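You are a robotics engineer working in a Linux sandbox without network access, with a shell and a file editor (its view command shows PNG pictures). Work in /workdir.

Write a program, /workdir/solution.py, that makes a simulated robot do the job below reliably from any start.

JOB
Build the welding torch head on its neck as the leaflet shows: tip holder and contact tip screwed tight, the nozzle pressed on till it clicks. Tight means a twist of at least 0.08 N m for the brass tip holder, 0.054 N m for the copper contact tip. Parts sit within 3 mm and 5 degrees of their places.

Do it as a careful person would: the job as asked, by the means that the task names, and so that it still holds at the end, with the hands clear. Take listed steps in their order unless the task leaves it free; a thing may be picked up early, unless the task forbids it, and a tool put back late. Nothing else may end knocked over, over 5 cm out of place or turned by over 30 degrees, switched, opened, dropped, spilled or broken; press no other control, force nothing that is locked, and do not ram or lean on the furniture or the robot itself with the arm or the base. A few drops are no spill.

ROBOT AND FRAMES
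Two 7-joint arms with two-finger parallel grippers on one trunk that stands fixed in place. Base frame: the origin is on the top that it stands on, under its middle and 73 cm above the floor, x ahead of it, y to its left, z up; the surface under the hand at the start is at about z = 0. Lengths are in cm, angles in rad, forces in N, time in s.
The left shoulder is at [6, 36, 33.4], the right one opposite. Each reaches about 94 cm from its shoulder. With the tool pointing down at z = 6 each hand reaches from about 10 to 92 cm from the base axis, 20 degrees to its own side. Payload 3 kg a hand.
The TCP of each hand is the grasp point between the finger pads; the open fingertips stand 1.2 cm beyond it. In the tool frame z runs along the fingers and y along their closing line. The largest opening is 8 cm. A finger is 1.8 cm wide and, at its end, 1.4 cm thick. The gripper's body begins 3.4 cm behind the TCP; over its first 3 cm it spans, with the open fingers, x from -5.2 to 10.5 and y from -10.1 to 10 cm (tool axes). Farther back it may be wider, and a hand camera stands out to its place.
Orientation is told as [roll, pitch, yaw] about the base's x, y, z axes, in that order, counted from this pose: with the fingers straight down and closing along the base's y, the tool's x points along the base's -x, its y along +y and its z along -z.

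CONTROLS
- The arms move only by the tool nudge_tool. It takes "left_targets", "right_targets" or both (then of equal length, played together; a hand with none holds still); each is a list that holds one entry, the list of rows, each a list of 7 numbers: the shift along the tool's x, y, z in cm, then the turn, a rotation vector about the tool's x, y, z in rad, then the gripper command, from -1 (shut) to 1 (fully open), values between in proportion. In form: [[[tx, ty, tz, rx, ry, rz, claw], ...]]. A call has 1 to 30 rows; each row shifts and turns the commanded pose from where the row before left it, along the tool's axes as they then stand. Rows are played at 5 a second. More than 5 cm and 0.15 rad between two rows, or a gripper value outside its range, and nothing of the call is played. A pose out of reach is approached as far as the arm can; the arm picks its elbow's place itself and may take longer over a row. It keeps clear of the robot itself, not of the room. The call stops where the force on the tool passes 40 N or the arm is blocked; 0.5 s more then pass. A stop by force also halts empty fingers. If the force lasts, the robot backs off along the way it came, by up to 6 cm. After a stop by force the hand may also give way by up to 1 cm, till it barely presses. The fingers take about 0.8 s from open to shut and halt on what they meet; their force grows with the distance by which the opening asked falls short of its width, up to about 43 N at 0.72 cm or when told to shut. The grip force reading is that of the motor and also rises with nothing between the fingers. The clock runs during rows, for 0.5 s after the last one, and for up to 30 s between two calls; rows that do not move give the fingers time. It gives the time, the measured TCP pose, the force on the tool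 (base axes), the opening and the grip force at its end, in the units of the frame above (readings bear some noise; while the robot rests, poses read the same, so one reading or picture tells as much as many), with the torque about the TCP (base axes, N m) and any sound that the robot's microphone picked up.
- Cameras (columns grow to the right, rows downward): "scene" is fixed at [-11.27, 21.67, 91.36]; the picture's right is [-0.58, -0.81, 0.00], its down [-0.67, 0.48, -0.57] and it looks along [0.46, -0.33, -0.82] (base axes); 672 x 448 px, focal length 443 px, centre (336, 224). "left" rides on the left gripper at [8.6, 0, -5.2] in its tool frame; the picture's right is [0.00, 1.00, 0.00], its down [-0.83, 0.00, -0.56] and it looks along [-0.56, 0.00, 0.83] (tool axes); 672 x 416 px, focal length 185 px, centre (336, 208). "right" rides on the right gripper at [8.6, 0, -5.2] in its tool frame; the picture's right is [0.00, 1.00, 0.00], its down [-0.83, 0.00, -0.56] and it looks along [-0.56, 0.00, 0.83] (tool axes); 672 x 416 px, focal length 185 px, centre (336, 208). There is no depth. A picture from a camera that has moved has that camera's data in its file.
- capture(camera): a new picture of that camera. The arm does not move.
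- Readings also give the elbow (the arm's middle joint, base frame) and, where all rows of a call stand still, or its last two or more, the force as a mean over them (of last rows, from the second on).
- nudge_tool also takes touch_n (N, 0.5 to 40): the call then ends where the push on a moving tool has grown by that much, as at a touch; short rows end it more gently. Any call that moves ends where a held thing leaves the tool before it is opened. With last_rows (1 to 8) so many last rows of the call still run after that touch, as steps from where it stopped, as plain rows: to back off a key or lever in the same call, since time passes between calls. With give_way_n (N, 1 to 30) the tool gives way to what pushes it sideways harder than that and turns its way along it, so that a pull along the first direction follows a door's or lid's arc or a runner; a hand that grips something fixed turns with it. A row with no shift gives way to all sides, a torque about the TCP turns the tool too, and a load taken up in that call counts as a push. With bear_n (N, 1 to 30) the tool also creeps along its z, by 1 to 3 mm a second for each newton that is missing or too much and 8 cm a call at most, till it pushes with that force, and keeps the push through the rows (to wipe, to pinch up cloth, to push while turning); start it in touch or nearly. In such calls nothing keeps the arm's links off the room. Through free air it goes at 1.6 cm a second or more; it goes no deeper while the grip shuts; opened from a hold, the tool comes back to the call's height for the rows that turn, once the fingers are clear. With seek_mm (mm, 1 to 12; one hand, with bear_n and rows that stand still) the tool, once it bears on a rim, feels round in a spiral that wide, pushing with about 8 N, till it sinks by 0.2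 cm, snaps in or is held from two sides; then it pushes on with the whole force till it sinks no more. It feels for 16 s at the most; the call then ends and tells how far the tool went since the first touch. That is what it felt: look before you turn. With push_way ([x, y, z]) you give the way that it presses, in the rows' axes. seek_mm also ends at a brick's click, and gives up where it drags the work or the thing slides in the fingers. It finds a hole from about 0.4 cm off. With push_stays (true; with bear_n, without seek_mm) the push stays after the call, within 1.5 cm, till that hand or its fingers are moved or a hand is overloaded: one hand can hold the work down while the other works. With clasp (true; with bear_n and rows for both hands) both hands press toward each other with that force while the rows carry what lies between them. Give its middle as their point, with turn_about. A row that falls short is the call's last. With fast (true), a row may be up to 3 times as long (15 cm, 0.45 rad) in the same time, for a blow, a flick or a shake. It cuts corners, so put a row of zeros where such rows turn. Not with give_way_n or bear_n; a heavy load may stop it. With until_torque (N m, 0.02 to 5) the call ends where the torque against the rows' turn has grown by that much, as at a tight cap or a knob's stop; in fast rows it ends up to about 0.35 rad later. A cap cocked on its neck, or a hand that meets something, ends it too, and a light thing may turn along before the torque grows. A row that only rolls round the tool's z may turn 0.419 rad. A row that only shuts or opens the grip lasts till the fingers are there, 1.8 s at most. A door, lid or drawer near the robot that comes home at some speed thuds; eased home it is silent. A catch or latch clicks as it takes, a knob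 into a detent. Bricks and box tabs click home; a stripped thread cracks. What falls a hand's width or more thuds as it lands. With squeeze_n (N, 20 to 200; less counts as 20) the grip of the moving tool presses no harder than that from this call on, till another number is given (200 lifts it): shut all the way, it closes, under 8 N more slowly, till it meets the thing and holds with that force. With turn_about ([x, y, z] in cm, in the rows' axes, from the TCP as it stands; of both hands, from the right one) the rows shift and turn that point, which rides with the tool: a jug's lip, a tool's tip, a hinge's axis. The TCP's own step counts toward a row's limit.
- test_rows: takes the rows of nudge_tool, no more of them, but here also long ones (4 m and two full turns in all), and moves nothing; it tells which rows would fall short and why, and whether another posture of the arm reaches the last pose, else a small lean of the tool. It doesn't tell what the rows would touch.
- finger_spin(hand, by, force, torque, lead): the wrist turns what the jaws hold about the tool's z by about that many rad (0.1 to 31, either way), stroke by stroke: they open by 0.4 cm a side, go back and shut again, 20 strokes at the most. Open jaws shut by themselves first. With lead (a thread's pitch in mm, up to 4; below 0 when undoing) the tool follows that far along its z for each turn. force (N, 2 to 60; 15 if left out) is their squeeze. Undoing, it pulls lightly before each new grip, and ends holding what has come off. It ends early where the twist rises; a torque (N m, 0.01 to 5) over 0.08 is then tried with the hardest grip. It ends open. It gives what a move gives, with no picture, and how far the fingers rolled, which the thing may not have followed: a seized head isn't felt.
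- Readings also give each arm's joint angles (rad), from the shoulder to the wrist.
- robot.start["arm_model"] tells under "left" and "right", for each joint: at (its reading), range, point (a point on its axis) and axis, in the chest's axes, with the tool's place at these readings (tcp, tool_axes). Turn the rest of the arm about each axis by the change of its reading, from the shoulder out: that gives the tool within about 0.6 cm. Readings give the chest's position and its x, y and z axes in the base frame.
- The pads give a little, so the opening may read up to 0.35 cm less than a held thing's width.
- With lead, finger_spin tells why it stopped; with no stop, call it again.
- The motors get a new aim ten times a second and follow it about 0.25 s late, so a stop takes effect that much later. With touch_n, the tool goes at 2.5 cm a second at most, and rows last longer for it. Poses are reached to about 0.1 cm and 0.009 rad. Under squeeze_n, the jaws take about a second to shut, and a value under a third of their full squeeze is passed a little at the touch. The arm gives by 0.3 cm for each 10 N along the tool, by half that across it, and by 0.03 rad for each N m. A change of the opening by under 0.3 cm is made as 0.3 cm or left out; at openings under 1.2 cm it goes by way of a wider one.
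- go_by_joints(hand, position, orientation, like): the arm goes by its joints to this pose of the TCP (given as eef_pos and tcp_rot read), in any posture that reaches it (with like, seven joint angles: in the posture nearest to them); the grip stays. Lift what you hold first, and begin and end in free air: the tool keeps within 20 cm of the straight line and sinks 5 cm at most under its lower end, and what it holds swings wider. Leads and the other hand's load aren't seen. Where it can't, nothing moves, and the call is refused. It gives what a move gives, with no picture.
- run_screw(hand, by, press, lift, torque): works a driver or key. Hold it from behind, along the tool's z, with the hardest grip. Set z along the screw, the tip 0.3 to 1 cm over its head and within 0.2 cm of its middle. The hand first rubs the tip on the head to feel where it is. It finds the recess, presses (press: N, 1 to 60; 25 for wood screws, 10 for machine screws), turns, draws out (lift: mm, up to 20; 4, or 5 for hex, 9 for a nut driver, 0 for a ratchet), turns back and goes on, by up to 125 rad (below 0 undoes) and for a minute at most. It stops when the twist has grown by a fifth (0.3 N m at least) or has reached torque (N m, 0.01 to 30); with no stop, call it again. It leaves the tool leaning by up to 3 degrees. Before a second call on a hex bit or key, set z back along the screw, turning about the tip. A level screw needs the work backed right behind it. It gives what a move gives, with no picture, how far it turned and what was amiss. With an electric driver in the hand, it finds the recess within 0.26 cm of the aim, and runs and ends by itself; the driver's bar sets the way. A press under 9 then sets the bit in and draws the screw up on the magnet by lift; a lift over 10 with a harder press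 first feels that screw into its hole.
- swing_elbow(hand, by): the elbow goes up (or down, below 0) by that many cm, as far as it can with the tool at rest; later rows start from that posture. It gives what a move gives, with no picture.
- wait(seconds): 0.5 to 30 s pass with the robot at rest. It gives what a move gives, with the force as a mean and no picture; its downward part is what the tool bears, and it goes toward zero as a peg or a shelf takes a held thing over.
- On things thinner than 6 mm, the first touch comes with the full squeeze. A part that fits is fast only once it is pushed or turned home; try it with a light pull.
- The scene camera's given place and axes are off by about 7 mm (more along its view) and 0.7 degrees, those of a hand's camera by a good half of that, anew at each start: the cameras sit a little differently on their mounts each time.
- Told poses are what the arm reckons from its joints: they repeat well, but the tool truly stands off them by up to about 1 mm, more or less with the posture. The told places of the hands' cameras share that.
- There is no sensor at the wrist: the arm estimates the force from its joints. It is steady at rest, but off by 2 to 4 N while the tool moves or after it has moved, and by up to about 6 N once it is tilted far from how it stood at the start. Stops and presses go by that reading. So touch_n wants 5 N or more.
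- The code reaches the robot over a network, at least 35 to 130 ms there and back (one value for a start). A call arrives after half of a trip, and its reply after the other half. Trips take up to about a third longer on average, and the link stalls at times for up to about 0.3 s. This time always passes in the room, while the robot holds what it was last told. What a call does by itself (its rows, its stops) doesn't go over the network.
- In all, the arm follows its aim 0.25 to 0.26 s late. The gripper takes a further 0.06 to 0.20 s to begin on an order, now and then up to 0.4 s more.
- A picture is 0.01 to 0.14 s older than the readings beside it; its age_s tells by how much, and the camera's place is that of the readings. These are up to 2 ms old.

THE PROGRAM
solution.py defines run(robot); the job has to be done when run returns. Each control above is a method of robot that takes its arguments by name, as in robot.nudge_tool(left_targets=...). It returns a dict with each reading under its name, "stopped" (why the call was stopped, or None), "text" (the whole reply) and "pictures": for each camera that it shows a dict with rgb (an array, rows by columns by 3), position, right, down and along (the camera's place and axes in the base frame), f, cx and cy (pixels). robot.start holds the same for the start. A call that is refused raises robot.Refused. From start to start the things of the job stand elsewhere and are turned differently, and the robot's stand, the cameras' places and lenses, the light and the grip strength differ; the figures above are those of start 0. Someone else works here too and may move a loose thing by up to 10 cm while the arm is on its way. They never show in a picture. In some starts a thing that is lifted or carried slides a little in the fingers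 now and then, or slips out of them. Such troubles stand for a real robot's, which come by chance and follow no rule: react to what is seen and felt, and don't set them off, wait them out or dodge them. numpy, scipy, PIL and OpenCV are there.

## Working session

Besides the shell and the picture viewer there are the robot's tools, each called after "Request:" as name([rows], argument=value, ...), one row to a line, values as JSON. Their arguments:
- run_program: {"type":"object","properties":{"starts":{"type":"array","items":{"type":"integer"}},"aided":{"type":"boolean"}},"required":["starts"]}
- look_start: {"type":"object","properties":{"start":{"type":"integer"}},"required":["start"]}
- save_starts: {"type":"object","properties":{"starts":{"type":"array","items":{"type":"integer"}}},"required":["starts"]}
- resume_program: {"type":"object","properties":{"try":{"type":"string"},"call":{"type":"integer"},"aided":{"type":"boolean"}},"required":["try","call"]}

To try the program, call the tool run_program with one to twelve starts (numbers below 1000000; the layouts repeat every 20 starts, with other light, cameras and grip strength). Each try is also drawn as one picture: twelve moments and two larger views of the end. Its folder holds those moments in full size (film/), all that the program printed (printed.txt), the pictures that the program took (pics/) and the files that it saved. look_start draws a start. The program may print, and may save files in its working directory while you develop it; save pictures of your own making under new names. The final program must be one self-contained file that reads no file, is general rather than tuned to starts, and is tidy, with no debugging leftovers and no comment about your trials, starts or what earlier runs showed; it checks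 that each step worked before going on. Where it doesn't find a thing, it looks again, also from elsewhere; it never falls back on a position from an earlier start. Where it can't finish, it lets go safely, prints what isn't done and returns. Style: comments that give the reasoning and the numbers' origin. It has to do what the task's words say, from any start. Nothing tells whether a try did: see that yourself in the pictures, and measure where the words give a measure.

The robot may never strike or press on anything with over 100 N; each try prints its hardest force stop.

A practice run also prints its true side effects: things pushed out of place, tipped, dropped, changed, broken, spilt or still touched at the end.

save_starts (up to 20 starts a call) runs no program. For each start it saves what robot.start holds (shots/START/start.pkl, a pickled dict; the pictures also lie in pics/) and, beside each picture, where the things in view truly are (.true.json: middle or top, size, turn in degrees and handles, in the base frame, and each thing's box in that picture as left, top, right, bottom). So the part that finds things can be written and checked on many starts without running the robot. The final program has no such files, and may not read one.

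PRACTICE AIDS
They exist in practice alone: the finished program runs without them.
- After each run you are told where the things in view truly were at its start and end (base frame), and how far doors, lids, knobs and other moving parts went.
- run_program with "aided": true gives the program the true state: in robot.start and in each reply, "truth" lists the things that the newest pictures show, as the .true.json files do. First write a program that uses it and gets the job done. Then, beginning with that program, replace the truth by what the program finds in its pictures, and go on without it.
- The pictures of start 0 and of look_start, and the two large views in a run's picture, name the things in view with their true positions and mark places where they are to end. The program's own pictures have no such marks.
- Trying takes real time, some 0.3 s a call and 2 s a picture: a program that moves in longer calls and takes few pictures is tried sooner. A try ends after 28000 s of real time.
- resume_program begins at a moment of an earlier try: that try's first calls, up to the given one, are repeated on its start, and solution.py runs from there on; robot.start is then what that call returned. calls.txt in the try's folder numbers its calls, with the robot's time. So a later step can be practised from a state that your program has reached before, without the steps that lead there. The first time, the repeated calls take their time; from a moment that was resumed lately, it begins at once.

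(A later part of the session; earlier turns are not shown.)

Request:
run_program(starts=[107,113,114,116,117,118,121,124], aided=true)

```text
start 107: the program ran to its end; ended at 953 s after 440 calls; force stops 0; side effects: none; picture: runs/047_start107/film.png
truly, at the start (base frame, cm): insulator ring middle [26.9, -8.0, 0.6], turned -40.0 degrees; gas diffuser middle [25.9, -13.6, 1.1], turned -10.0 degrees; brass tip holder middle [24.9, 5.7, 0.7], turned -171.0 degrees; copper contact tip middle [40.1, -9.3, 0.5], turned 135.0 degrees; gas nozzle middle [32.9, 10.6, 1.2], turned 45.0 degrees; striped capacitor middle [37.0, -36.5, 3.5], turned -90.0 degrees; torch head leaflet middle [57.5, -8.5, 13.3], turned -91.0 degrees; board relay middle [37.5, -42.9, 2.1], turned 0.0 degrees; striped capacitor middle [30.0, -36.5, 3.5], turned 0.0 degrees; power board leaflet middle [57.4, -60.0, 13.3], turned -90.0 degrees; board relay middle [30.5, -42.9, 2.1], turned 0.0 degrees; pink parts pad middle [30.0, -39.5, 0.6], turned -90.0 degrees; striped capacitor middle [23.0, -36.5, 3.5], turned 180.0 degrees
truly, at the end (base frame, cm): copper contact tip middle [32.0, -8.0, 11.6], turned -47.0 degrees; gas nozzle middle [32.0, -8.1, 9.5], turned -119.0 degrees; power board leaflet middle [57.4, -60.0, 13.3], turned -90.0 degrees; board relay middle [37.5, -42.9, 2.1], turned 0.0 degrees
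The torch head is built.

start 113: the program ran to its end; ended at 1240 s after 637 calls; force stops 0; side effects: none; picture: runs/047_start113/film.png
truly, at the start (base frame, cm): insulator ring middle [29.7, 11.8, 0.6], turned 169.0 degrees; gas diffuser middle [20.7, 12.1, 1.1], turned -102.0 degrees; brass tip holder middle [24.9, 4.1, 0.7], turned -175.0 degrees; copper contact tip middle [18.8, -13.0, 0.5], turned 82.0 degrees; gas nozzle middle [34.5, -4.6, 1.2], turned -118.0 degrees; torch head leaflet middle [54.4, 15.5, 13.3], turned -98.0 degrees; striped capacitor middle [37.0, -26.5, 3.5], turned -90.0 degrees; board relay middle [37.5, -32.9, 2.1], turned 0.0 degrees; striped capacitor middle [30.0, -26.5, 3.5], turned 0.0 degrees
truly, at the end (base frame, cm): gas diffuser middle [32.0, 2.0, 9.3], turned -77.0 degrees; brass tip holder middle [32.0, 2.0, 9.5], turned -59.0 degrees; copper contact tip middle [18.8, -13.0, 0.5], turned 82.0 degrees; gas nozzle middle [34.5, -4.6, 1.2], turned -118.0 degrees; power board leaflet middle [57.4, -50.0, 13.3], turned -90.0 degrees
Attempt 1: the contact tip does not show.
Attempt 2: the contact tip does not show.
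Attempt 3: the contact tip does not show.
Attempt 4: the contact tip does not show.
Attempt 5: the contact tip does not show.
Attempt 6: the contact tip does not show.
Attempt 7: the contact tip does not show.
Attempt 8: the contact tip does not show.
Attempt 9: the contact tip does not show.
Attempt 10: the contact tip does not show.
Attempt 11: the contact tip does not show.
Attempt 12: the contact tip does not show.
Attempt 13: the contact tip does not show.
Attempt 14: the contact tip does not show.
Attempt 15: the contact tip does not show.
Not fitted: contact tip, gas nozzle.

start 114: the program ran to its end; ended at 997 s after 481 calls; force stops 0; side effects: none; picture: runs/047_start114/film.png
truly, at the start (base frame, cm): gas diffuser middle [31.3, -1.7, 1.1], turned -77.0 degrees; brass tip holder middle [43.1, 11.7, 0.7], turned 159.0 degrees; copper contact tip middle [29.1, -14.4, 0.5], turned -144.0 degrees; gas nozzle middle [23.4, 6.1, 1.2], turned -34.0 degrees; striped capacitor middle [42.0, -26.5, 3.5], turned -90.0 degrees; torch head leaflet middle [59.1, 5.5, 13.3], turned -89.0 degrees; board relay middle [42.5, -32.9, 2.1], turned 0.0 degrees; striped capacitor middle [35.0, -26.5, 3.5], turned 0.0 degrees; power board leaflet middle [62.4, -50.0, 13.3], turned -90.0 degrees; board relay middle [35.5, -32.9, 2.1], turned 0.0 degrees; pink parts pad middle [35.0, -29.5, 0.6], turned -90.0 degrees; striped capacitor middle [28.0, -26.5, 3.5], turned -180.0 degrees; ring choke middle [28.0, -32.9, 2.6], turned 0.0 degrees
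truly, at the end (base frame, cm): copper contact tip middle [37.0, 2.0, 11.6], turned -47.0 degrees; gas nozzle middle [37.0, 2.0, 9.5], turned -119.0 degrees; power board leaflet middle [62.4, -50.0, 13.3], turned -90.0 degrees; grey parts pad middle [35.0, -70.5, 1.1], turned -90.0 degrees
The torch head is built.

start 116: the program ran to its end; ended at 1190 s after 649 calls; force stops 0; side effects: none; picture: runs/047_start116/film.png
truly, at the start (base frame, cm): insulator ring middle [33.3, 12.8, 0.6], turned -171.0 degrees; gas diffuser middle [43.2, -7.1, 1.1], turned 24.0 degrees; brass tip holder middle [43.5, -13.4, 0.7], turned 93.0 degrees; copper contact tip middle [28.8, 5.9, 0.5], turned -26.0 degrees; gas nozzle middle [21.7, 3.0, 1.2], turned -86.0 degrees; torch head leaflet middle [58.2, 3.8, 13.3], turned -91.0 degrees; striped capacitor middle [42.0, -26.5, 3.5], turned -90.0 degrees; striped capacitor middle [35.0, -26.5, 3.5], turned 0.0 degrees; board relay middle [42.5, -32.9, 2.1], turned 0.0 degrees; board relay middle [35.5, -32.9, 2.1], turned 0.0 degrees; pink parts pad middle [35.0, -29.5, 0.6], turned -90.0 degrees; striped capacitor middle [28.0, -26.5, 3.5], turned -180.0 degrees; ring choke middle [28.0, -32.9, 2.6], turned 0.0 degrees; power board leaflet middle [62.4, -50.0, 13.3], turned -90.0 degrees; contact tip rack middle [26.0, -4.5, 0.6], turned -90.0 degrees
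truly, at the end (base frame, cm): insulator ring middle [37.0, 2.0, 7.6], turned -67.0 degrees; gas diffuser middle [43.2, -7.1, 1.1], turned 24.0 degrees; brass tip holder middle [48.7, -21.4, 0.7], turned 36.0 degrees; copper contact tip middle [28.8, 5.9, 0.5], turned -26.0 degrees; gas nozzle middle [21.7, 3.0, 1.2], turned -86.0 degrees; power board leaflet middle [62.4, -50.0, 13.3], turned -90.0 degrees; grey parts pad middle [35.0, -70.5, 1.1], turned -90.0 degrees
Attempt 1: the tip holder is not where it was seen.
Attempt 2: the tip holder does not show.
Attempt 3: the tip holder is not where it was seen.
Attempt 4: the tip holder does not show.
Attempt 5: the tip holder does not show.
Attempt 6: the tip holder is not where it was seen.
Attempt 7: the tip holder is not where it was seen.
Attempt 8: the tip holder does not show.
Attempt 9: the tip holder is not where it was seen.
Attempt 10: the tip holder does not show.
Attempt 11: the tip holder does not show.
Attempt 12: the tip holder is not where it was seen.
Attempt 13: the tip holder is not where it was seen.
Attempt 14: the tip holder does not show.
Attempt 15: the tip holder is not where it was seen.
Not fitted: tip holder, gas diffuser, contact tip, gas nozzle.

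start 117: the program ran to its end; ended at 1098 s after 507 calls; force stops 0; side effects: none; picture: runs/047_start117/film.png
truly, at the start (base frame, cm): insulator ring middle [22.0, 6.4, 0.6], turned 18.0 degrees; gas diffuser middle [43.9, -1.4, 1.1], turned 178.0 degrees; brass tip holder middle [27.8, 24.8, 0.7], turned 175.0 degrees; copper contact tip middle [27.5, 8.9, 0.5], turned 120.0 degrees; gas nozzle middle [16.0, -8.3, 1.2], turned 75.0 degrees; torch head leaflet middle [61.1, 3.4, 13.3], turned -87.0 degrees; striped capacitor middle [42.0, -21.5, 3.5], turned -90.0 degrees; striped capacitor middle [35.0, -21.5, 3.5], turned 0.0 degrees; board relay middle [42.5, -27.9, 2.1], turned 0.0 degrees; pink parts pad middle [35.0, -24.5, 0.6], turned -90.0 degrees; board relay middle [35.5, -27.9, 2.1], turned 0.0 degrees; striped capacitor middle [28.0, -21.5, 3.5], turned -180.0 degrees; contact tip rack middle [26.0, 0.5, 0.6], turned -90.0 degrees; ring choke middle [28.0, -27.9, 2.6], turned 0.0 degrees
truly, at the end (base frame, cm): copper contact tip middle [37.0, 7.0, 11.6], turned 179.0 degrees; gas nozzle middle [37.0, 7.0, 9.5], turned -62.0 degrees; power board leaflet middle [62.4, -45.0, 13.3], turned -90.0 degrees; grey parts pad middle [35.0, -65.5, 1.1], turned -90.0 degrees
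The torch head is built.

start 118: the program ran to its end; ended at 1121 s after 540 calls; force stops 0; side effects: none; picture: runs/047_start118/film.png
truly, at the start (base frame, cm): insulator ring middle [38.5, 13.7, 0.6], turned -2.0 degrees; gas diffuser middle [39.4, 20.6, 1.1], turned 148.0 degrees; brass tip holder middle [34.9, -4.4, 0.7], turned -113.0 degrees; copper contact tip middle [26.9, 7.1, 0.5], turned 22.0 degrees; gas nozzle middle [18.0, 7.7, 1.2], turned 167.0 degrees; torch head leaflet middle [58.2, -3.6, 13.3], turned -91.0 degrees; striped capacitor middle [42.0, -26.5, 3.5], turned -90.0 degrees; pink parts pad middle [35.0, -29.5, 0.6], turned -90.0 degrees; contact tip rack middle [26.0, -4.5, 0.6], turned -90.0 degrees
truly, at the end (base frame, cm): copper contact tip middle [37.0, 2.0, 11.6], turned -117.0 degrees; gas nozzle middle [37.1, 2.0, 9.5], turned -119.0 degrees; power board leaflet middle [62.4, -50.0, 13.3], turned -90.0 degrees; grey parts pad middle [35.0, -70.5, 1.1], turned -90.0 degrees
Attempt 1: the insulator ring is not where it was seen.
The torch head is built.

start 121: the program ran to its end; ended at 1206 s after 612 calls; force stops 0; side effects: none; picture: runs/047_start121/film.png
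truly, at the start (base frame, cm): insulator ring middle [15.1, 6.8, 0.6], turned -6.0 degrees; gas diffuser middle [25.4, 4.5, 1.1], turned -72.0 degrees; brass tip holder middle [37.4, -1.3, 0.7], turned 62.0 degrees; copper contact tip middle [16.5, 19.8, 0.5], turned 110.0 degrees; gas nozzle middle [32.3, -17.7, 1.2], turned -12.0 degrees; torch head leaflet middle [54.0, -2.3, 13.3], turned -90.0 degrees; striped capacitor middle [37.0, -31.5, 3.5], turned -90.0 degrees; striped capacitor middle [30.0, -31.5, 3.5], turned 0.0 degrees; board relay middle [37.5, -37.9, 2.1], turned 0.0 degrees; striped capacitor middle [23.0, -31.5, 3.5], turned 180.0 degrees; board relay middle [30.5, -37.9, 2.1], turned 0.0 degrees; pink parts pad middle [30.0, -34.5, 0.6], turned -90.0 degrees; contact tip rack middle [21.0, -9.5, 0.6], turned -90.0 degrees
truly, at the end (base frame, cm): insulator ring middle [32.0, -3.0, 7.6], turned -52.0 degrees; gas diffuser middle [32.0, -3.0, 9.3], turned -44.0 degrees; brass tip holder middle [32.0, -3.0, 9.5], turned -118.0 degrees; copper contact tip middle [32.0, -3.0, 11.7], turned -33.0 degrees; gas nozzle middle [32.0, -3.0, 9.5], turned -61.0 degrees; power board leaflet middle [57.4, -55.0, 13.3], turned -90.0 degrees
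Attempt 1: the tip holder is not where it was seen.
The torch head is built.

start 124: the program ran to its end; ended at 1146 s after 552 calls; force stops 0; side effects: none; picture: runs/047_start124/film.png
truly, at the start (base frame, cm): insulator ring middle [11.8, 14.5, 0.6], turned -139.0 degrees; gas diffuser middle [23.8, 23.0, 1.1], turned -76.0 degrees; brass tip holder middle [20.2, -21.3, 0.7], turned -152.0 degrees; copper contact tip middle [40.9, 5.7, 0.5], turned 39.0 degrees; gas nozzle middle [34.7, 15.1, 1.2], turned -48.0 degrees; torch head leaflet middle [56.0, 1.5, 13.3], turned -90.0 degrees; striped capacitor middle [37.0, -31.5, 3.5], turned -90.0 degrees
truly, at the end (base frame, cm): copper contact tip middle [32.0, -3.0, 11.6], turned -76.0 degrees; gas nozzle middle [32.0, -3.1, 9.5], turned -120.0 degrees; power board leaflet middle [57.4, -55.0, 13.3], turned -90.0 degrees
The torch head is built.
```

```bash
cd /workdir && wc -l src/*.py && ls runs | tail -15
```

```text
   55 src/10_basics.py
  159 src/20_camera.py
  200 src/30_parts.py
   65 src/40_joints.py
  278 src/45_room.py
  263 src/50_arm.py
  145 src/55_grasps.py
  105 src/60_sight.py
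  422 src/70_job.py
 1692 total
045_start119
046_start101
046_start104
046_start105
046_start108
046_start111
046_start119
047_start107
047_start113
047_start114
047_start116
047_start117
047_start118
047_start121
047_start124
```

```bash
cd /workdir && cat src/10_basics.py src/20_camera.py src/30_parts.py
```

```text
from typing import NamedTuple

import cv2
import numpy as np
from scipy import ndimage
from scipy.optimize import least_squares
from scipy.spatial.transform import Rotation

UP = np.array([0.0, 0.0, 1.0])
TOOL_DOWN = np.diag([-1.0, 1.0, -1.0])  # the tool's axes at roll = pitch = yaw = 0


def unit(v):
    return v / np.linalg.norm(v, axis=-1, keepdims=True)


def turn(rotvec):
    return Rotation.from_rotvec(rotvec).as_matrix()


def rotvec_of(R):
    return Rotation.from_matrix(R).as_rotvec()


def angle_between(A, B):
    return np.linalg.norm(rotvec_of(A.T @ B))


def bend(a, b):
    """The shortest turn from direction a to direction b."""
    normal = np.cross(a, b)
    return turn(unit(normal + 1e-12) * np.arctan2(np.linalg.norm(normal), a @ b))


def heading(angle):
    return np.array([np.cos(angle), np.sin(angle), 0.0])


def frame(z, x):
    """Axes with this z, and an x as near as can be to the one given."""
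    z = unit(np.asarray(z, float))
    x = unit(x - z * np.dot(x, z))
    return np.column_stack([x, np.cross(z, x), z])


def down(yaw):
    """The tool pointing straight down; its camera then looks toward heading(yaw)."""
    return frame(-UP, -heading(yaw))


def across(axis):
    """Two unit vectors square to an axis and to each other."""
    F = frame(axis, np.eye(3)[np.argmin(np.abs(axis))])
    return F[:, 0], F[:, 1]


# ---------------------------------------------------------------- cameras

# The hand camera as built, in the tool frame (from the robot's description).
CAMERA_AT = np.array([8.63, 0.0, -5.18])
CAMERA_AXES = frame([-0.5618, 0.0, 0.8273], np.array([0.0, 1.0, 0.0]))


def mounted(error):
    """Place and axes of a hand camera in the tool frame, given how it sits off on its mount."""
    return CAMERA_AT + CAMERA_AXES @ error[:3], CAMERA_AXES @ turn(error[3:6])


def sample(image, pixels):
    """An image's values between pixel centres, which lie at half-integer places."""
    grid = (pixels.reshape(-1, pixels.shape[-2], 2) - 0.5).astype(np.float32)
    found = cv2.remap(image, grid, None, cv2.INTER_LINEAR, borderMode=cv2.BORDER_REPLICATE)
    return found.reshape(pixels.shape[:-1] + image.shape[2:])


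def gripper_boxes(opening):
    """The hand as boxes (low and high corners) in the tool frame, after the robot's description
    and pictures of one hand taken by the other. Its own camera sees the first five."""
    w = opening / 2 - 0.05
    return np.array([
        ((-0.9, w, -0.6), (0.9, w + 1.4, 1.2)), ((-0.9, -w - 1.4, -0.6), (0.9, -w, 1.2)),  # fingertips
        ((-1.1, w + 0.2, -3.4), (1.1, w + 2.7, -0.6)), ((-1.1, -w - 2.7, -3.4), (1.1, -w - 0.2, -0.6)),
        ((-2.1, -10.3, -11), (2.1, 10.3, -3.4)),  # body, which widens toward the wrist
        ((-2.7, -4.5, -11), (2.7, 4.5, -5)), ((-3.2, -4.5, -11), (3.2, 4.5, -7)),
        ((-5.3, -1.7, -8.1), (0, 1.7, -4.3)),  # the box on its back
        ((0, -0.6, -10), (5.5, 0.6, -7.6)), ((5.5, -0.6, -9), (8, 0.6, -6.6)),  # the camera's stalk
        ((7.3, -1.4, -8.5), (10.8, 1.4, -4.7)),  # the camera
        ((-3.3, -10.3, -16), (3.3, 10.3, -10.5)), ((-5.2, -5.2, -30), (5.2, 5.2, -10))])  # wrist


def behind(screen, eye, points):
    """Which points are hidden from the eye by a screen: (place, axes, boxes in that frame)."""
    p, R, boxes = screen
    rays = R.T @ (points - eye).reshape(-1, 3).T + 1e-9
    low, high = np.moveaxis(boxes - (eye - p) @ R, 1, 0)[..., None] / rays
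    enter, leave = np.minimum(low, high).max(1), np.maximum(low, high).min(1)
    return np.any((enter < leave) & (enter < 1) & (leave > 0), 0).reshape(points.shape[:-1])


class View:
    """A picture with the place and axes (right, down, along) of its camera, and the screens
    known to stand in it. `gain` turns the bench's colour into a mid grey."""

    def __init__(self, picture, at, axes, screens=(), gain=1.0):
        self.rgb = (picture["rgb"] * gain).astype(np.float32)
        self.f = picture["f"]
        self.centre = np.array([picture["cx"], picture["cy"]])
        self.at, self.axes, self.screens = at, axes, list(screens)

    def project(self, points):
        local = (points - self.at) @ self.axes
        return local[..., :2] / np.maximum(local[..., 2:], 0.1) * self.f + self.centre

    def inside(self, pixels, margin=2):
        size = np.array(self.rgb.shape[1::-1])
        return np.all((pixels > margin) & (pixels < size - margin), axis=-1)

    def sees(self, points):
        """Which points are in the picture and behind no screen."""
        seen = ((points - self.at) @ self.axes[:, 2] > 1) & self.inside(self.project(points))
        for screen in self.screens:
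            seen &= ~behind(screen, self.at, points)
        return seen

    def unscreened(self):
        """The picture's pixels that show no screen."""
        pixels = np.stack(np.meshgrid(*[np.arange(n) + 0.5 for n in self.rgb.shape[1::-1]]), -1)
        rays = np.dstack([(pixels - self.centre) / self.f, np.ones(pixels.shape[:2])]) @ self.axes.T
        return cv2.erode(np.float32(self.sees(self.at + 100 * rays)), np.ones((9, 9)))

    def normals(self, points, tangents, outward):
        """Picture places of points on an edge, and the edge's normals toward the side `outward`."""
        pixels = self.project(points)
        along = unit(self.project(points + 0.01 * tangents) - pixels + 1e-9)
        normal = along[:, ::-1] * [-1, 1]
        side = np.sum(normal * (self.project(points + 0.01 * outward) - pixels), 1)
        return pixels, normal * np.where(side < 0, -1, 1)[:, None]

    def find_edges(self, pixels, normals, reach, channels, rise):
        """The steepest step within `reach` pixels along each normal, and its steepness.

        `channels` maps colours to the values that matter, `rise` their slopes to the one sought."""
        steps = np.arange(-reach - 2, reach + 2.01, 0.25)
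        line = pixels[:, None] + steps[:, None] * normals[:, None]
        aside = (normals[:, ::-1] * [-1, 1])[:, None]
        profile = sum(sample(self.rgb, line + k * aside) for k in (-1, 0, 1)) / 3
        slope = rise(4 * ndimage.gaussian_filter1d(channels(profile), 3, axis=1, order=1))
        liked = slope * (1 - 0.4 * (steps / reach) ** 2)  # of two like steps, the nearer
        peak = (slope >= np.roll(slope, 1, 1)) & (slope > np.roll(slope, -1, 1)) & (np.abs(steps) <= reach)
        rows, i = np.arange(len(pixels)), np.argmax(np.where(peak, liked, -1e9)[:, 1:-1], 1) + 1
        a, b, c = slope[rows, i - 1], slope[rows, i], slope[rows, i + 1]
        offset = steps[i] + 0.125 * (a - c) / np.minimum(a - 2 * b + c, -1e-6)
        good = peak[rows, i] & self.inside(pixels, reach + 2)
        return pixels + np.where(good, offset, 0)[:, None] * normals, np.where(good, b, 0)


def finger_edges(opening):
    """Sharp edges of the gripper in the tool frame: points, tangents, outward sides, and
    whether the inner side is a black pad. The sizes were measured with a calibrated camera."""
    x, tip, root = 0.822, 1.02, -0.515  # the pad's half width and its two ends
    rows = []
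    for side in (1, -1):
        flip, shift = np.array([1, side, 1]), np.array([0, side * opening / 2, 0])
        for a, b, out, n in (((x, 0.1, tip), (x, 0.7, tip), (0, 0, 1), 5),
                             ((-x, 0.05, root), (-x, 0.6, root), (-1, 0, 0), 5),
                             ((x, 0.92, tip), (x, 0.92, root), (0, 1, 0), 12),
                             ((x, 0.785, root), (-x, 0.785, root), (0, 1, 0), 8)):
            a, b = a * flip + shift, b * flip + shift
            rows += [(a + (b - a) * t, b - a, out * flip, True) for t in np.linspace(0.15, 0.85, n)]
    rows += [((1.677, y, -3.448), (0, 1, 0), (0, 0, 1), False) for y in np.linspace(-7.5, 7.5, 30)]
    return [np.array(column) for column in zip(*rows)]


def calibrate(pictures):
    """How a hand camera sits on its mount, from (picture, opening) pairs of the empty fingers.

    Returns the mount's error and the share of the pads' edges that fit it."""
    # A start from the black pads: their middles give the camera's shift across its view and,
    # by how far apart they look, along it. Only the pads are dark against every background.
    picture, opening = max(pictures, key=lambda pair: pair[1])
    view = View(picture, *mounted(np.zeros(6)))
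    greys = [other["rgb"].mean(2) for other, width in pictures if width > opening - 0.2]
    dark = np.all([grey < 0.55 * np.median(grey[240:350]) for grey in greys], 0).astype(np.float32)
    pads = np.array([[0.0, side * (opening / 2 + 0.4), 0.25] for side in (-1, 1)])
    cover = cv2.blur(dark, (21, 43))
    seen = []
    for u, v in view.project(pads).astype(int):
        window = cover[v - 20:v + 21, u - 20:u + 21]
        seen.append(np.argwhere(window >= 0.98 * window.max()).mean(0)[::-1] + [u - 19.5, v - 19.5])
    shift = least_squares(lambda e: (View(picture, *mounted(np.r_[e, 0, 0, 0])).project(pads) - seen).ravel(),
                          np.zeros(3)).x
    error = np.r_[shift, 0, 0, 0, 0]  # the last is by how much blur moves the pads' edges

    for reach in (6, 4, 2.5, 2):
        found = []
        for picture, opening in pictures:
            points, tangents, outward, pad = finger_edges(opening)
            view = View(picture, *mounted(error))
            pixels, normals = view.normals(points, tangents, outward)
            edges, steep = view.find_edges(pixels, normals, reach, lambda rgb: rgb.mean(2),
                                           lambda slope: np.where(pad[:, None], slope, np.abs(slope)))
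            keep = steep > 3
            found.append((picture, points[keep], edges[keep], normals[keep], pad[keep]))

        def misses(e):
            return [np.sum((View(pic, *mounted(e)).project(p) - edge) * n, 1) + e[6] * pad
                    for pic, p, edge, n, pad in found]

        # The mount is stated to be good to some 0.25 cm and 0.005 rad an axis; edges to 0.3 px.
        error = least_squares(lambda e: np.concatenate(misses(e) + [0.3 * e / ([0.5] * 3 + [0.005] * 3 + [0.3])]),
                              error, loss="cauchy", f_scale=0.3, x_scale=[1, 1, 1, 0.1, 0.1, 0.1, 10]).x
    fitting = sum(np.sum(np.abs(m[f[4]]) < 0.6) for m, f in zip(misses(error), found))
    return error[:6], fitting / (len(pictures) * np.sum(pad))



# ---------------------------------------------------------------- the parts, and finding them

def warmth(rgb):
    """Red less blue as a share of the brightness. Shadows and highlights don't change it: it is
    -0.3 on the blue stand, nil on the bench, and 0.02 to 0.04 on nickel and on cream plastic."""
    return (rgb[..., 0] - rgb[..., 2]) / (rgb.sum(-1) + 30)


class Finish(NamedTuple):
    """A vivid finish has a hue in degrees, and a mix of red, green and blue that is nil on grey.
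    A pale one shows by its warmth, and by steps of brightness as far as these can be trusted."""
    hue: float = None
    mix: tuple = None
    trust: float = 0.0

    def channels(self, rgb):
        """How much of the finish there is, scaled like a grey level, and the grey level."""
        tint = rgb @ self.mix if self.mix else 1500 * np.clip(warmth(rgb), -0.015, 0.04)
        return np.float32(np.stack([tint, rgb.mean(-1)], -1))

    def step(self, slopes, mouth, aloft):
        """The step sought across an edge, from the channels' slopes away from the surface: the
        finish fades at the outline, and a bore's mouth is dark. Aloft, a pale part may show
        against the leaflet's paper, which is as warm; there any step will do."""
        tint, grey = slopes[..., 0], slopes[..., 1]
        return np.where(mouth, -grey, np.hypot(tint / 2, grey) if aloft and not self.mix else self.trust * np.abs(grey) - tint)

    def shows(self, rgb):
        """How much each pixel looks like this finish, from 0 to 1."""
        hue, saturation, _ = cv2.cvtColor(rgb, cv2.COLOR_RGB2HSV).transpose(2, 0, 1)
        vivid = np.clip((saturation - 0.2) / 0.2, 0, 1)
        if self.mix:
            return vivid * np.exp(-(((hue - self.hue + 180) % 360 - 180) / 13) ** 2)
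        # The blurred edge of a vivid thing looks pale and warm, too.
        return (1 - ndimage.maximum_filter(vivid, 5)) * np.clip(warmth(rgb) / 0.02, -0.5, 1)


BRASS, COPPER, RED = Finish(45, (0.5, 0.5, -1)), Finish(22, (1, -0.3, -0.7)), Finish(8, (1, -0.7, -0.3))
CREAM, NICKEL = Finish(trust=0.5), Finish(trust=0.1)  # nickel's highlights are not its outline


class Shape:
    """A turned part: (height, radius) up its outside, the radii of the mouths of its bores at the
    bottom and at the top, and where its bottom end belongs. All were measured in pictures.
    `grips` are the TCP's heights up the part for a hand across its lower half and for one from above."""

    def __init__(self, name, finish, profile, bores, seat, grips=(None, None)):
        self.name, self.finish, self.bores, self.seat = name, finish, bores, seat
        self.low_grip, self.top_grip = grips
        self.length, self.radius = profile[-1][0], max(r for _, r in profile)
        closed = np.array([(0, 0), *profile, (self.length, 0)])
        self.s, self.r = closed[:, 0] - self.length / 2, closed[:, 1]
        self.reversible = bores[0] == bores[1] and profile[0][1] == profile[-1][1]


RING = Shape("insulator ring", CREAM, [(0, 0.975), (1.2, 0.975)], (0.65, 0.65), 7.0, (None, 1.35))
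HOLDER = Shape("tip holder", BRASS, [(0, 0.7), (2.52, 0.7), (2.6, 0.62)], (0.48, 0.35), 8.2, (0.38, 2.6))
DIFFUSER = Shape("gas diffuser", RED, [(0, 0.975), (2.2, 0.975)], (0.77, 0.77), 8.2, (0.2, 2.0))
TIP = Shape("contact tip", COPPER, [(0, 0.21), (0.1, 0.3), (0.7, 0.3), (0.7, 0.5), (2.45, 0.5), (3.1, 0.27)],
            (0, 0), 10.1, (0.5, 2.8))
NOZZLE = Shape("gas nozzle", NICKEL, [(0, 1.23), (5.2, 1.23), (7.8, 0.93)], (1.04, 0.78), 5.5, (2.0, 4.9))
PARTS = (RING, HOLDER, DIFFUSER, TIP, NOZZLE)  # in the leaflet's order
# The neck's brass end: the shoulder that takes the ring, and the threaded stud.
NECK = Shape("neck", BRASS, [(0, 0.575), (1.2, 0.575), (1.2, 0.4), (1.9, 0.4), (2.0, 0.3)], (0, 0), 7.0)


class Solid(NamedTuple):
    """A shape with the place of its middle, and its axis from the bottom end to the top."""
    shape: Shape
    at: np.ndarray
    axis: np.ndarray

    @property
    def aloft(self):
        return self.at[2] > 8.5

    def point(self, height):
        return self.at + np.multiply.outer(np.asarray(height) - self.shape.length / 2, self.axis)

    def out_of(self, p, R):
        """From the frame of a tool at this pose into the base frame."""
        return Solid(self.shape, p + R @ self.at, R @ self.axis)

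    def into(self, p, R):
        return Solid(self.shape, (self.at - p) @ R, self.axis @ R)

    def flipped(self):
        return Solid(self.shape, self.at, -self.axis)

    def contains(self, points):
        s = (points - self.at) @ self.axis
        r = np.linalg.norm(points - self.at - s[..., None] * self.axis, axis=-1)
        return r < np.interp(s, self.shape.s, self.shape.r, 0, 0) - 0.03

    def edges(self, view):
        """What a view shows of the outline and of a bore's mouth: points, tangents, sides away
        from the part's own surface, and which of them belong to the mouth."""
        shape, axis = self.shape, self.axis
        height = (view.at - self.at) @ axis
        front = view.at - self.at - height * axis
        distance, front = np.linalg.norm(front), unit(front + 1e-9)
        aside = np.cross(axis, front)

        def radial(angle):
            return np.multiply.outer(np.cos(angle), front) + np.multiply.outer(np.sin(angle), aside)

        rows = []  # height, radius, angle, tangent (round, along, out), side (out, along), mouth
        s, r = shape.s, shape.r
        ds, dr = unit(np.column_stack([np.diff(s), np.diff(r)])).T
        round_ = np.linspace(0, 2 * np.pi, 36, endpoint=False)
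        facing = (ds * (distance * np.cos(round_)[:, None] - r[1:]) - dr * (height - s[1:])) > 0
        for i in range(1, len(ds)):
            # A rim is outline where only one of the two faces that meet in it is turned to the eye.
            rows += [(s[i], r[i], a, 1, 0, 0, ds[i - 1] + ds[i], -dr[i - 1] - dr[i], 0)
                     for a in round_[facing[:, i - 1] != facing[:, i]][::1 if r[i] > 0.45 else 2]]
            # A cone or cylinder is outline along the two lines where the line of sight grazes it.
            graze = (r[i] + dr[i] / max(ds[i], 1e-9) * (height - s[i])) / max(distance, 1e-9)
            if ds[i] > 0 and abs(graze) < 1:
                n = int((s[i + 1] - s[i]) / (0.2 * shape.radius) + 0.5)
                rows += [(s[i] + t * (s[i + 1] - s[i]), r[i] + t * (r[i + 1] - r[i]), sign * np.arccos(graze),
                          0, ds[i], dr[i], ds[i], -dr[i], 0) for t in (np.arange(n) + 0.5) / max(n, 1) for sign in (1, -1)]
        for end, bore in zip((-1, 1), shape.bores):
            if bore and end * height - shape.length / 2 > 0.3 * distance:
                rows += [(end * shape.length / 2, bore, a, 1, 0, 0, -1, 0, 1) for a in round_[::2]]
        table = np.array(rows)
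        out, round_ = radial(table[:, 2]), radial(table[:, 2] + np.pi / 2)
        points = self.at + table[:, :1] * axis + table[:, 1:2] * out
        tangents = table[:, 3:4] * round_ + table[:, 4:5] * axis + table[:, 5:6] * out
        sides, mouth = table[:, 6:7] * out + table[:, 7:8] * axis, table[:, 8] > 0
        sight = points + np.linspace(-2, 2, 20)[:, None, None] * unit(view.at - points)
        keep = view.sees(points) & (mouth | ~self.contains(sight).any(0))
        return points[keep], tangents[keep], sides[keep], mouth[keep]


def search(guesses, views, shifts=np.zeros((1, 3)), blur=1.0):
    """Try each guess at each shift. Returns (score, solid) for each guess, the best first.

    The score is the mean cosine between the picture's gradient and the edge's normal, so it
    hardly depends on the light; gradients no steeper than the grain count for little."""
    finish = guesses[0].shape.finish
    scores, counts = np.zeros((len(guesses), len(shifts))), np.zeros((len(guesses), 1))
    for view in views:
        smooth = cv2.GaussianBlur(finish.channels(view.rgb), (0, 0), blur)
        slopes = [cv2.Sobel(smooth, cv2.CV_32F, *d, ksize=1) / 2 for d in ((1, 0), (0, 1))]
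        for k, guess in enumerate(guesses):
            points, tangents, sides, mouth = guess.edges(view)
            if len(points) < 8:
                continue
            pixels, normals = view.normals(points, tangents, sides)
            pixels = pixels + (view.project(guess.at + shifts) - view.project(guess.at))[:, None]
            (gx, gy), (nx, ny) = (sample(slope, pixels) for slope in slopes), np.float32(normals.T[..., None])
            over, along = (finish.step(slope, mouth, guess.aloft) for slope in (gx * nx + gy * ny, gx * ny - gy * nx))
            scores[k] += np.sum(over / np.sqrt(over ** 2 + along ** 2 + 16 / blur), 1)
            counts[k] += len(points)
    scores /= counts + 15  # so that a few edge points can't score high by chance
    found = [(row.max(), guess._replace(at=guess.at + shifts[row.argmax()])) for row, guess in zip(scores, guesses)]
    return sorted(found, key=lambda pair: -pair[0])


def refine(solid, views, axes, spread, reaches=(3, 2, 1.5)):
    """Fit a solid to the edges in the views. `spread` is how far it is expected to be off: three
    shifts along and three turns about `axes`. Returns it, and the share of its edges that fit."""
    def moved(e):
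        return axes @ (e[:3] * spread[:3]), turn(axes @ (e[3:] * spread[3:]))

    guess, finish, e, spread = solid, solid.shape.finish, np.zeros(6), np.asarray(spread)
    for reach in reaches:
        found, count = [], 0
        shift, R = moved(e)
        for view in views:
            points, tangents, sides, mouth = solid.edges(view)
            if len(points) < 8:
                continue
            pixels, normals = view.normals(points, tangents, sides)
            edges, steep = view.find_edges(pixels, normals, reach, finish.channels,
                                           lambda slopes: finish.step(slopes, mouth[:, None], guess.aloft))
            keep = steep > 2.5  # grey levels a pixel; the grain reaches about 1.5
            # A mouth's edge is a chamfer, whose look changes with the light, so it weighs less.
            weight = np.minimum(steep / 8, 1) * np.where(mouth, 0.5, 1)
            found.append((view, (points[keep] - solid.at) @ R, edges[keep], normals[keep], weight[keep]))
            count += len(points)

        def misses(e, weighted):
            shift, R = moved(e)
            return np.concatenate([np.zeros(0)] + [
                np.sum((view.project(guess.at + shift + local @ R.T) - edge) * normal, 1) * weight ** weighted
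                for view, local, edge, normal, weight in found])

        # Neighbouring edge points err alike, so each counts as good to 1 px only. Far ones are
        # weighed down afresh in each round.
        for _ in range(4):
            miss = misses(e, True)
            slopes = np.column_stack([(misses(e + 1e-3 * d, True) - miss) / 1e-3 for d in np.eye(6)])
            trust = 1 / (1 + (misses(e, False) / (0.3 * reach)) ** 2)
            e = e - np.linalg.solve(slopes.T * trust @ slopes + np.eye(6), slopes.T * trust @ miss + e)
        shift, R = moved(e)
        solid = Solid(guess.shape, guess.at + shift, R @ guess.axis)
    return solid, np.sum(np.abs(misses(e, False)) < 0.8) / max(count, 20)
```

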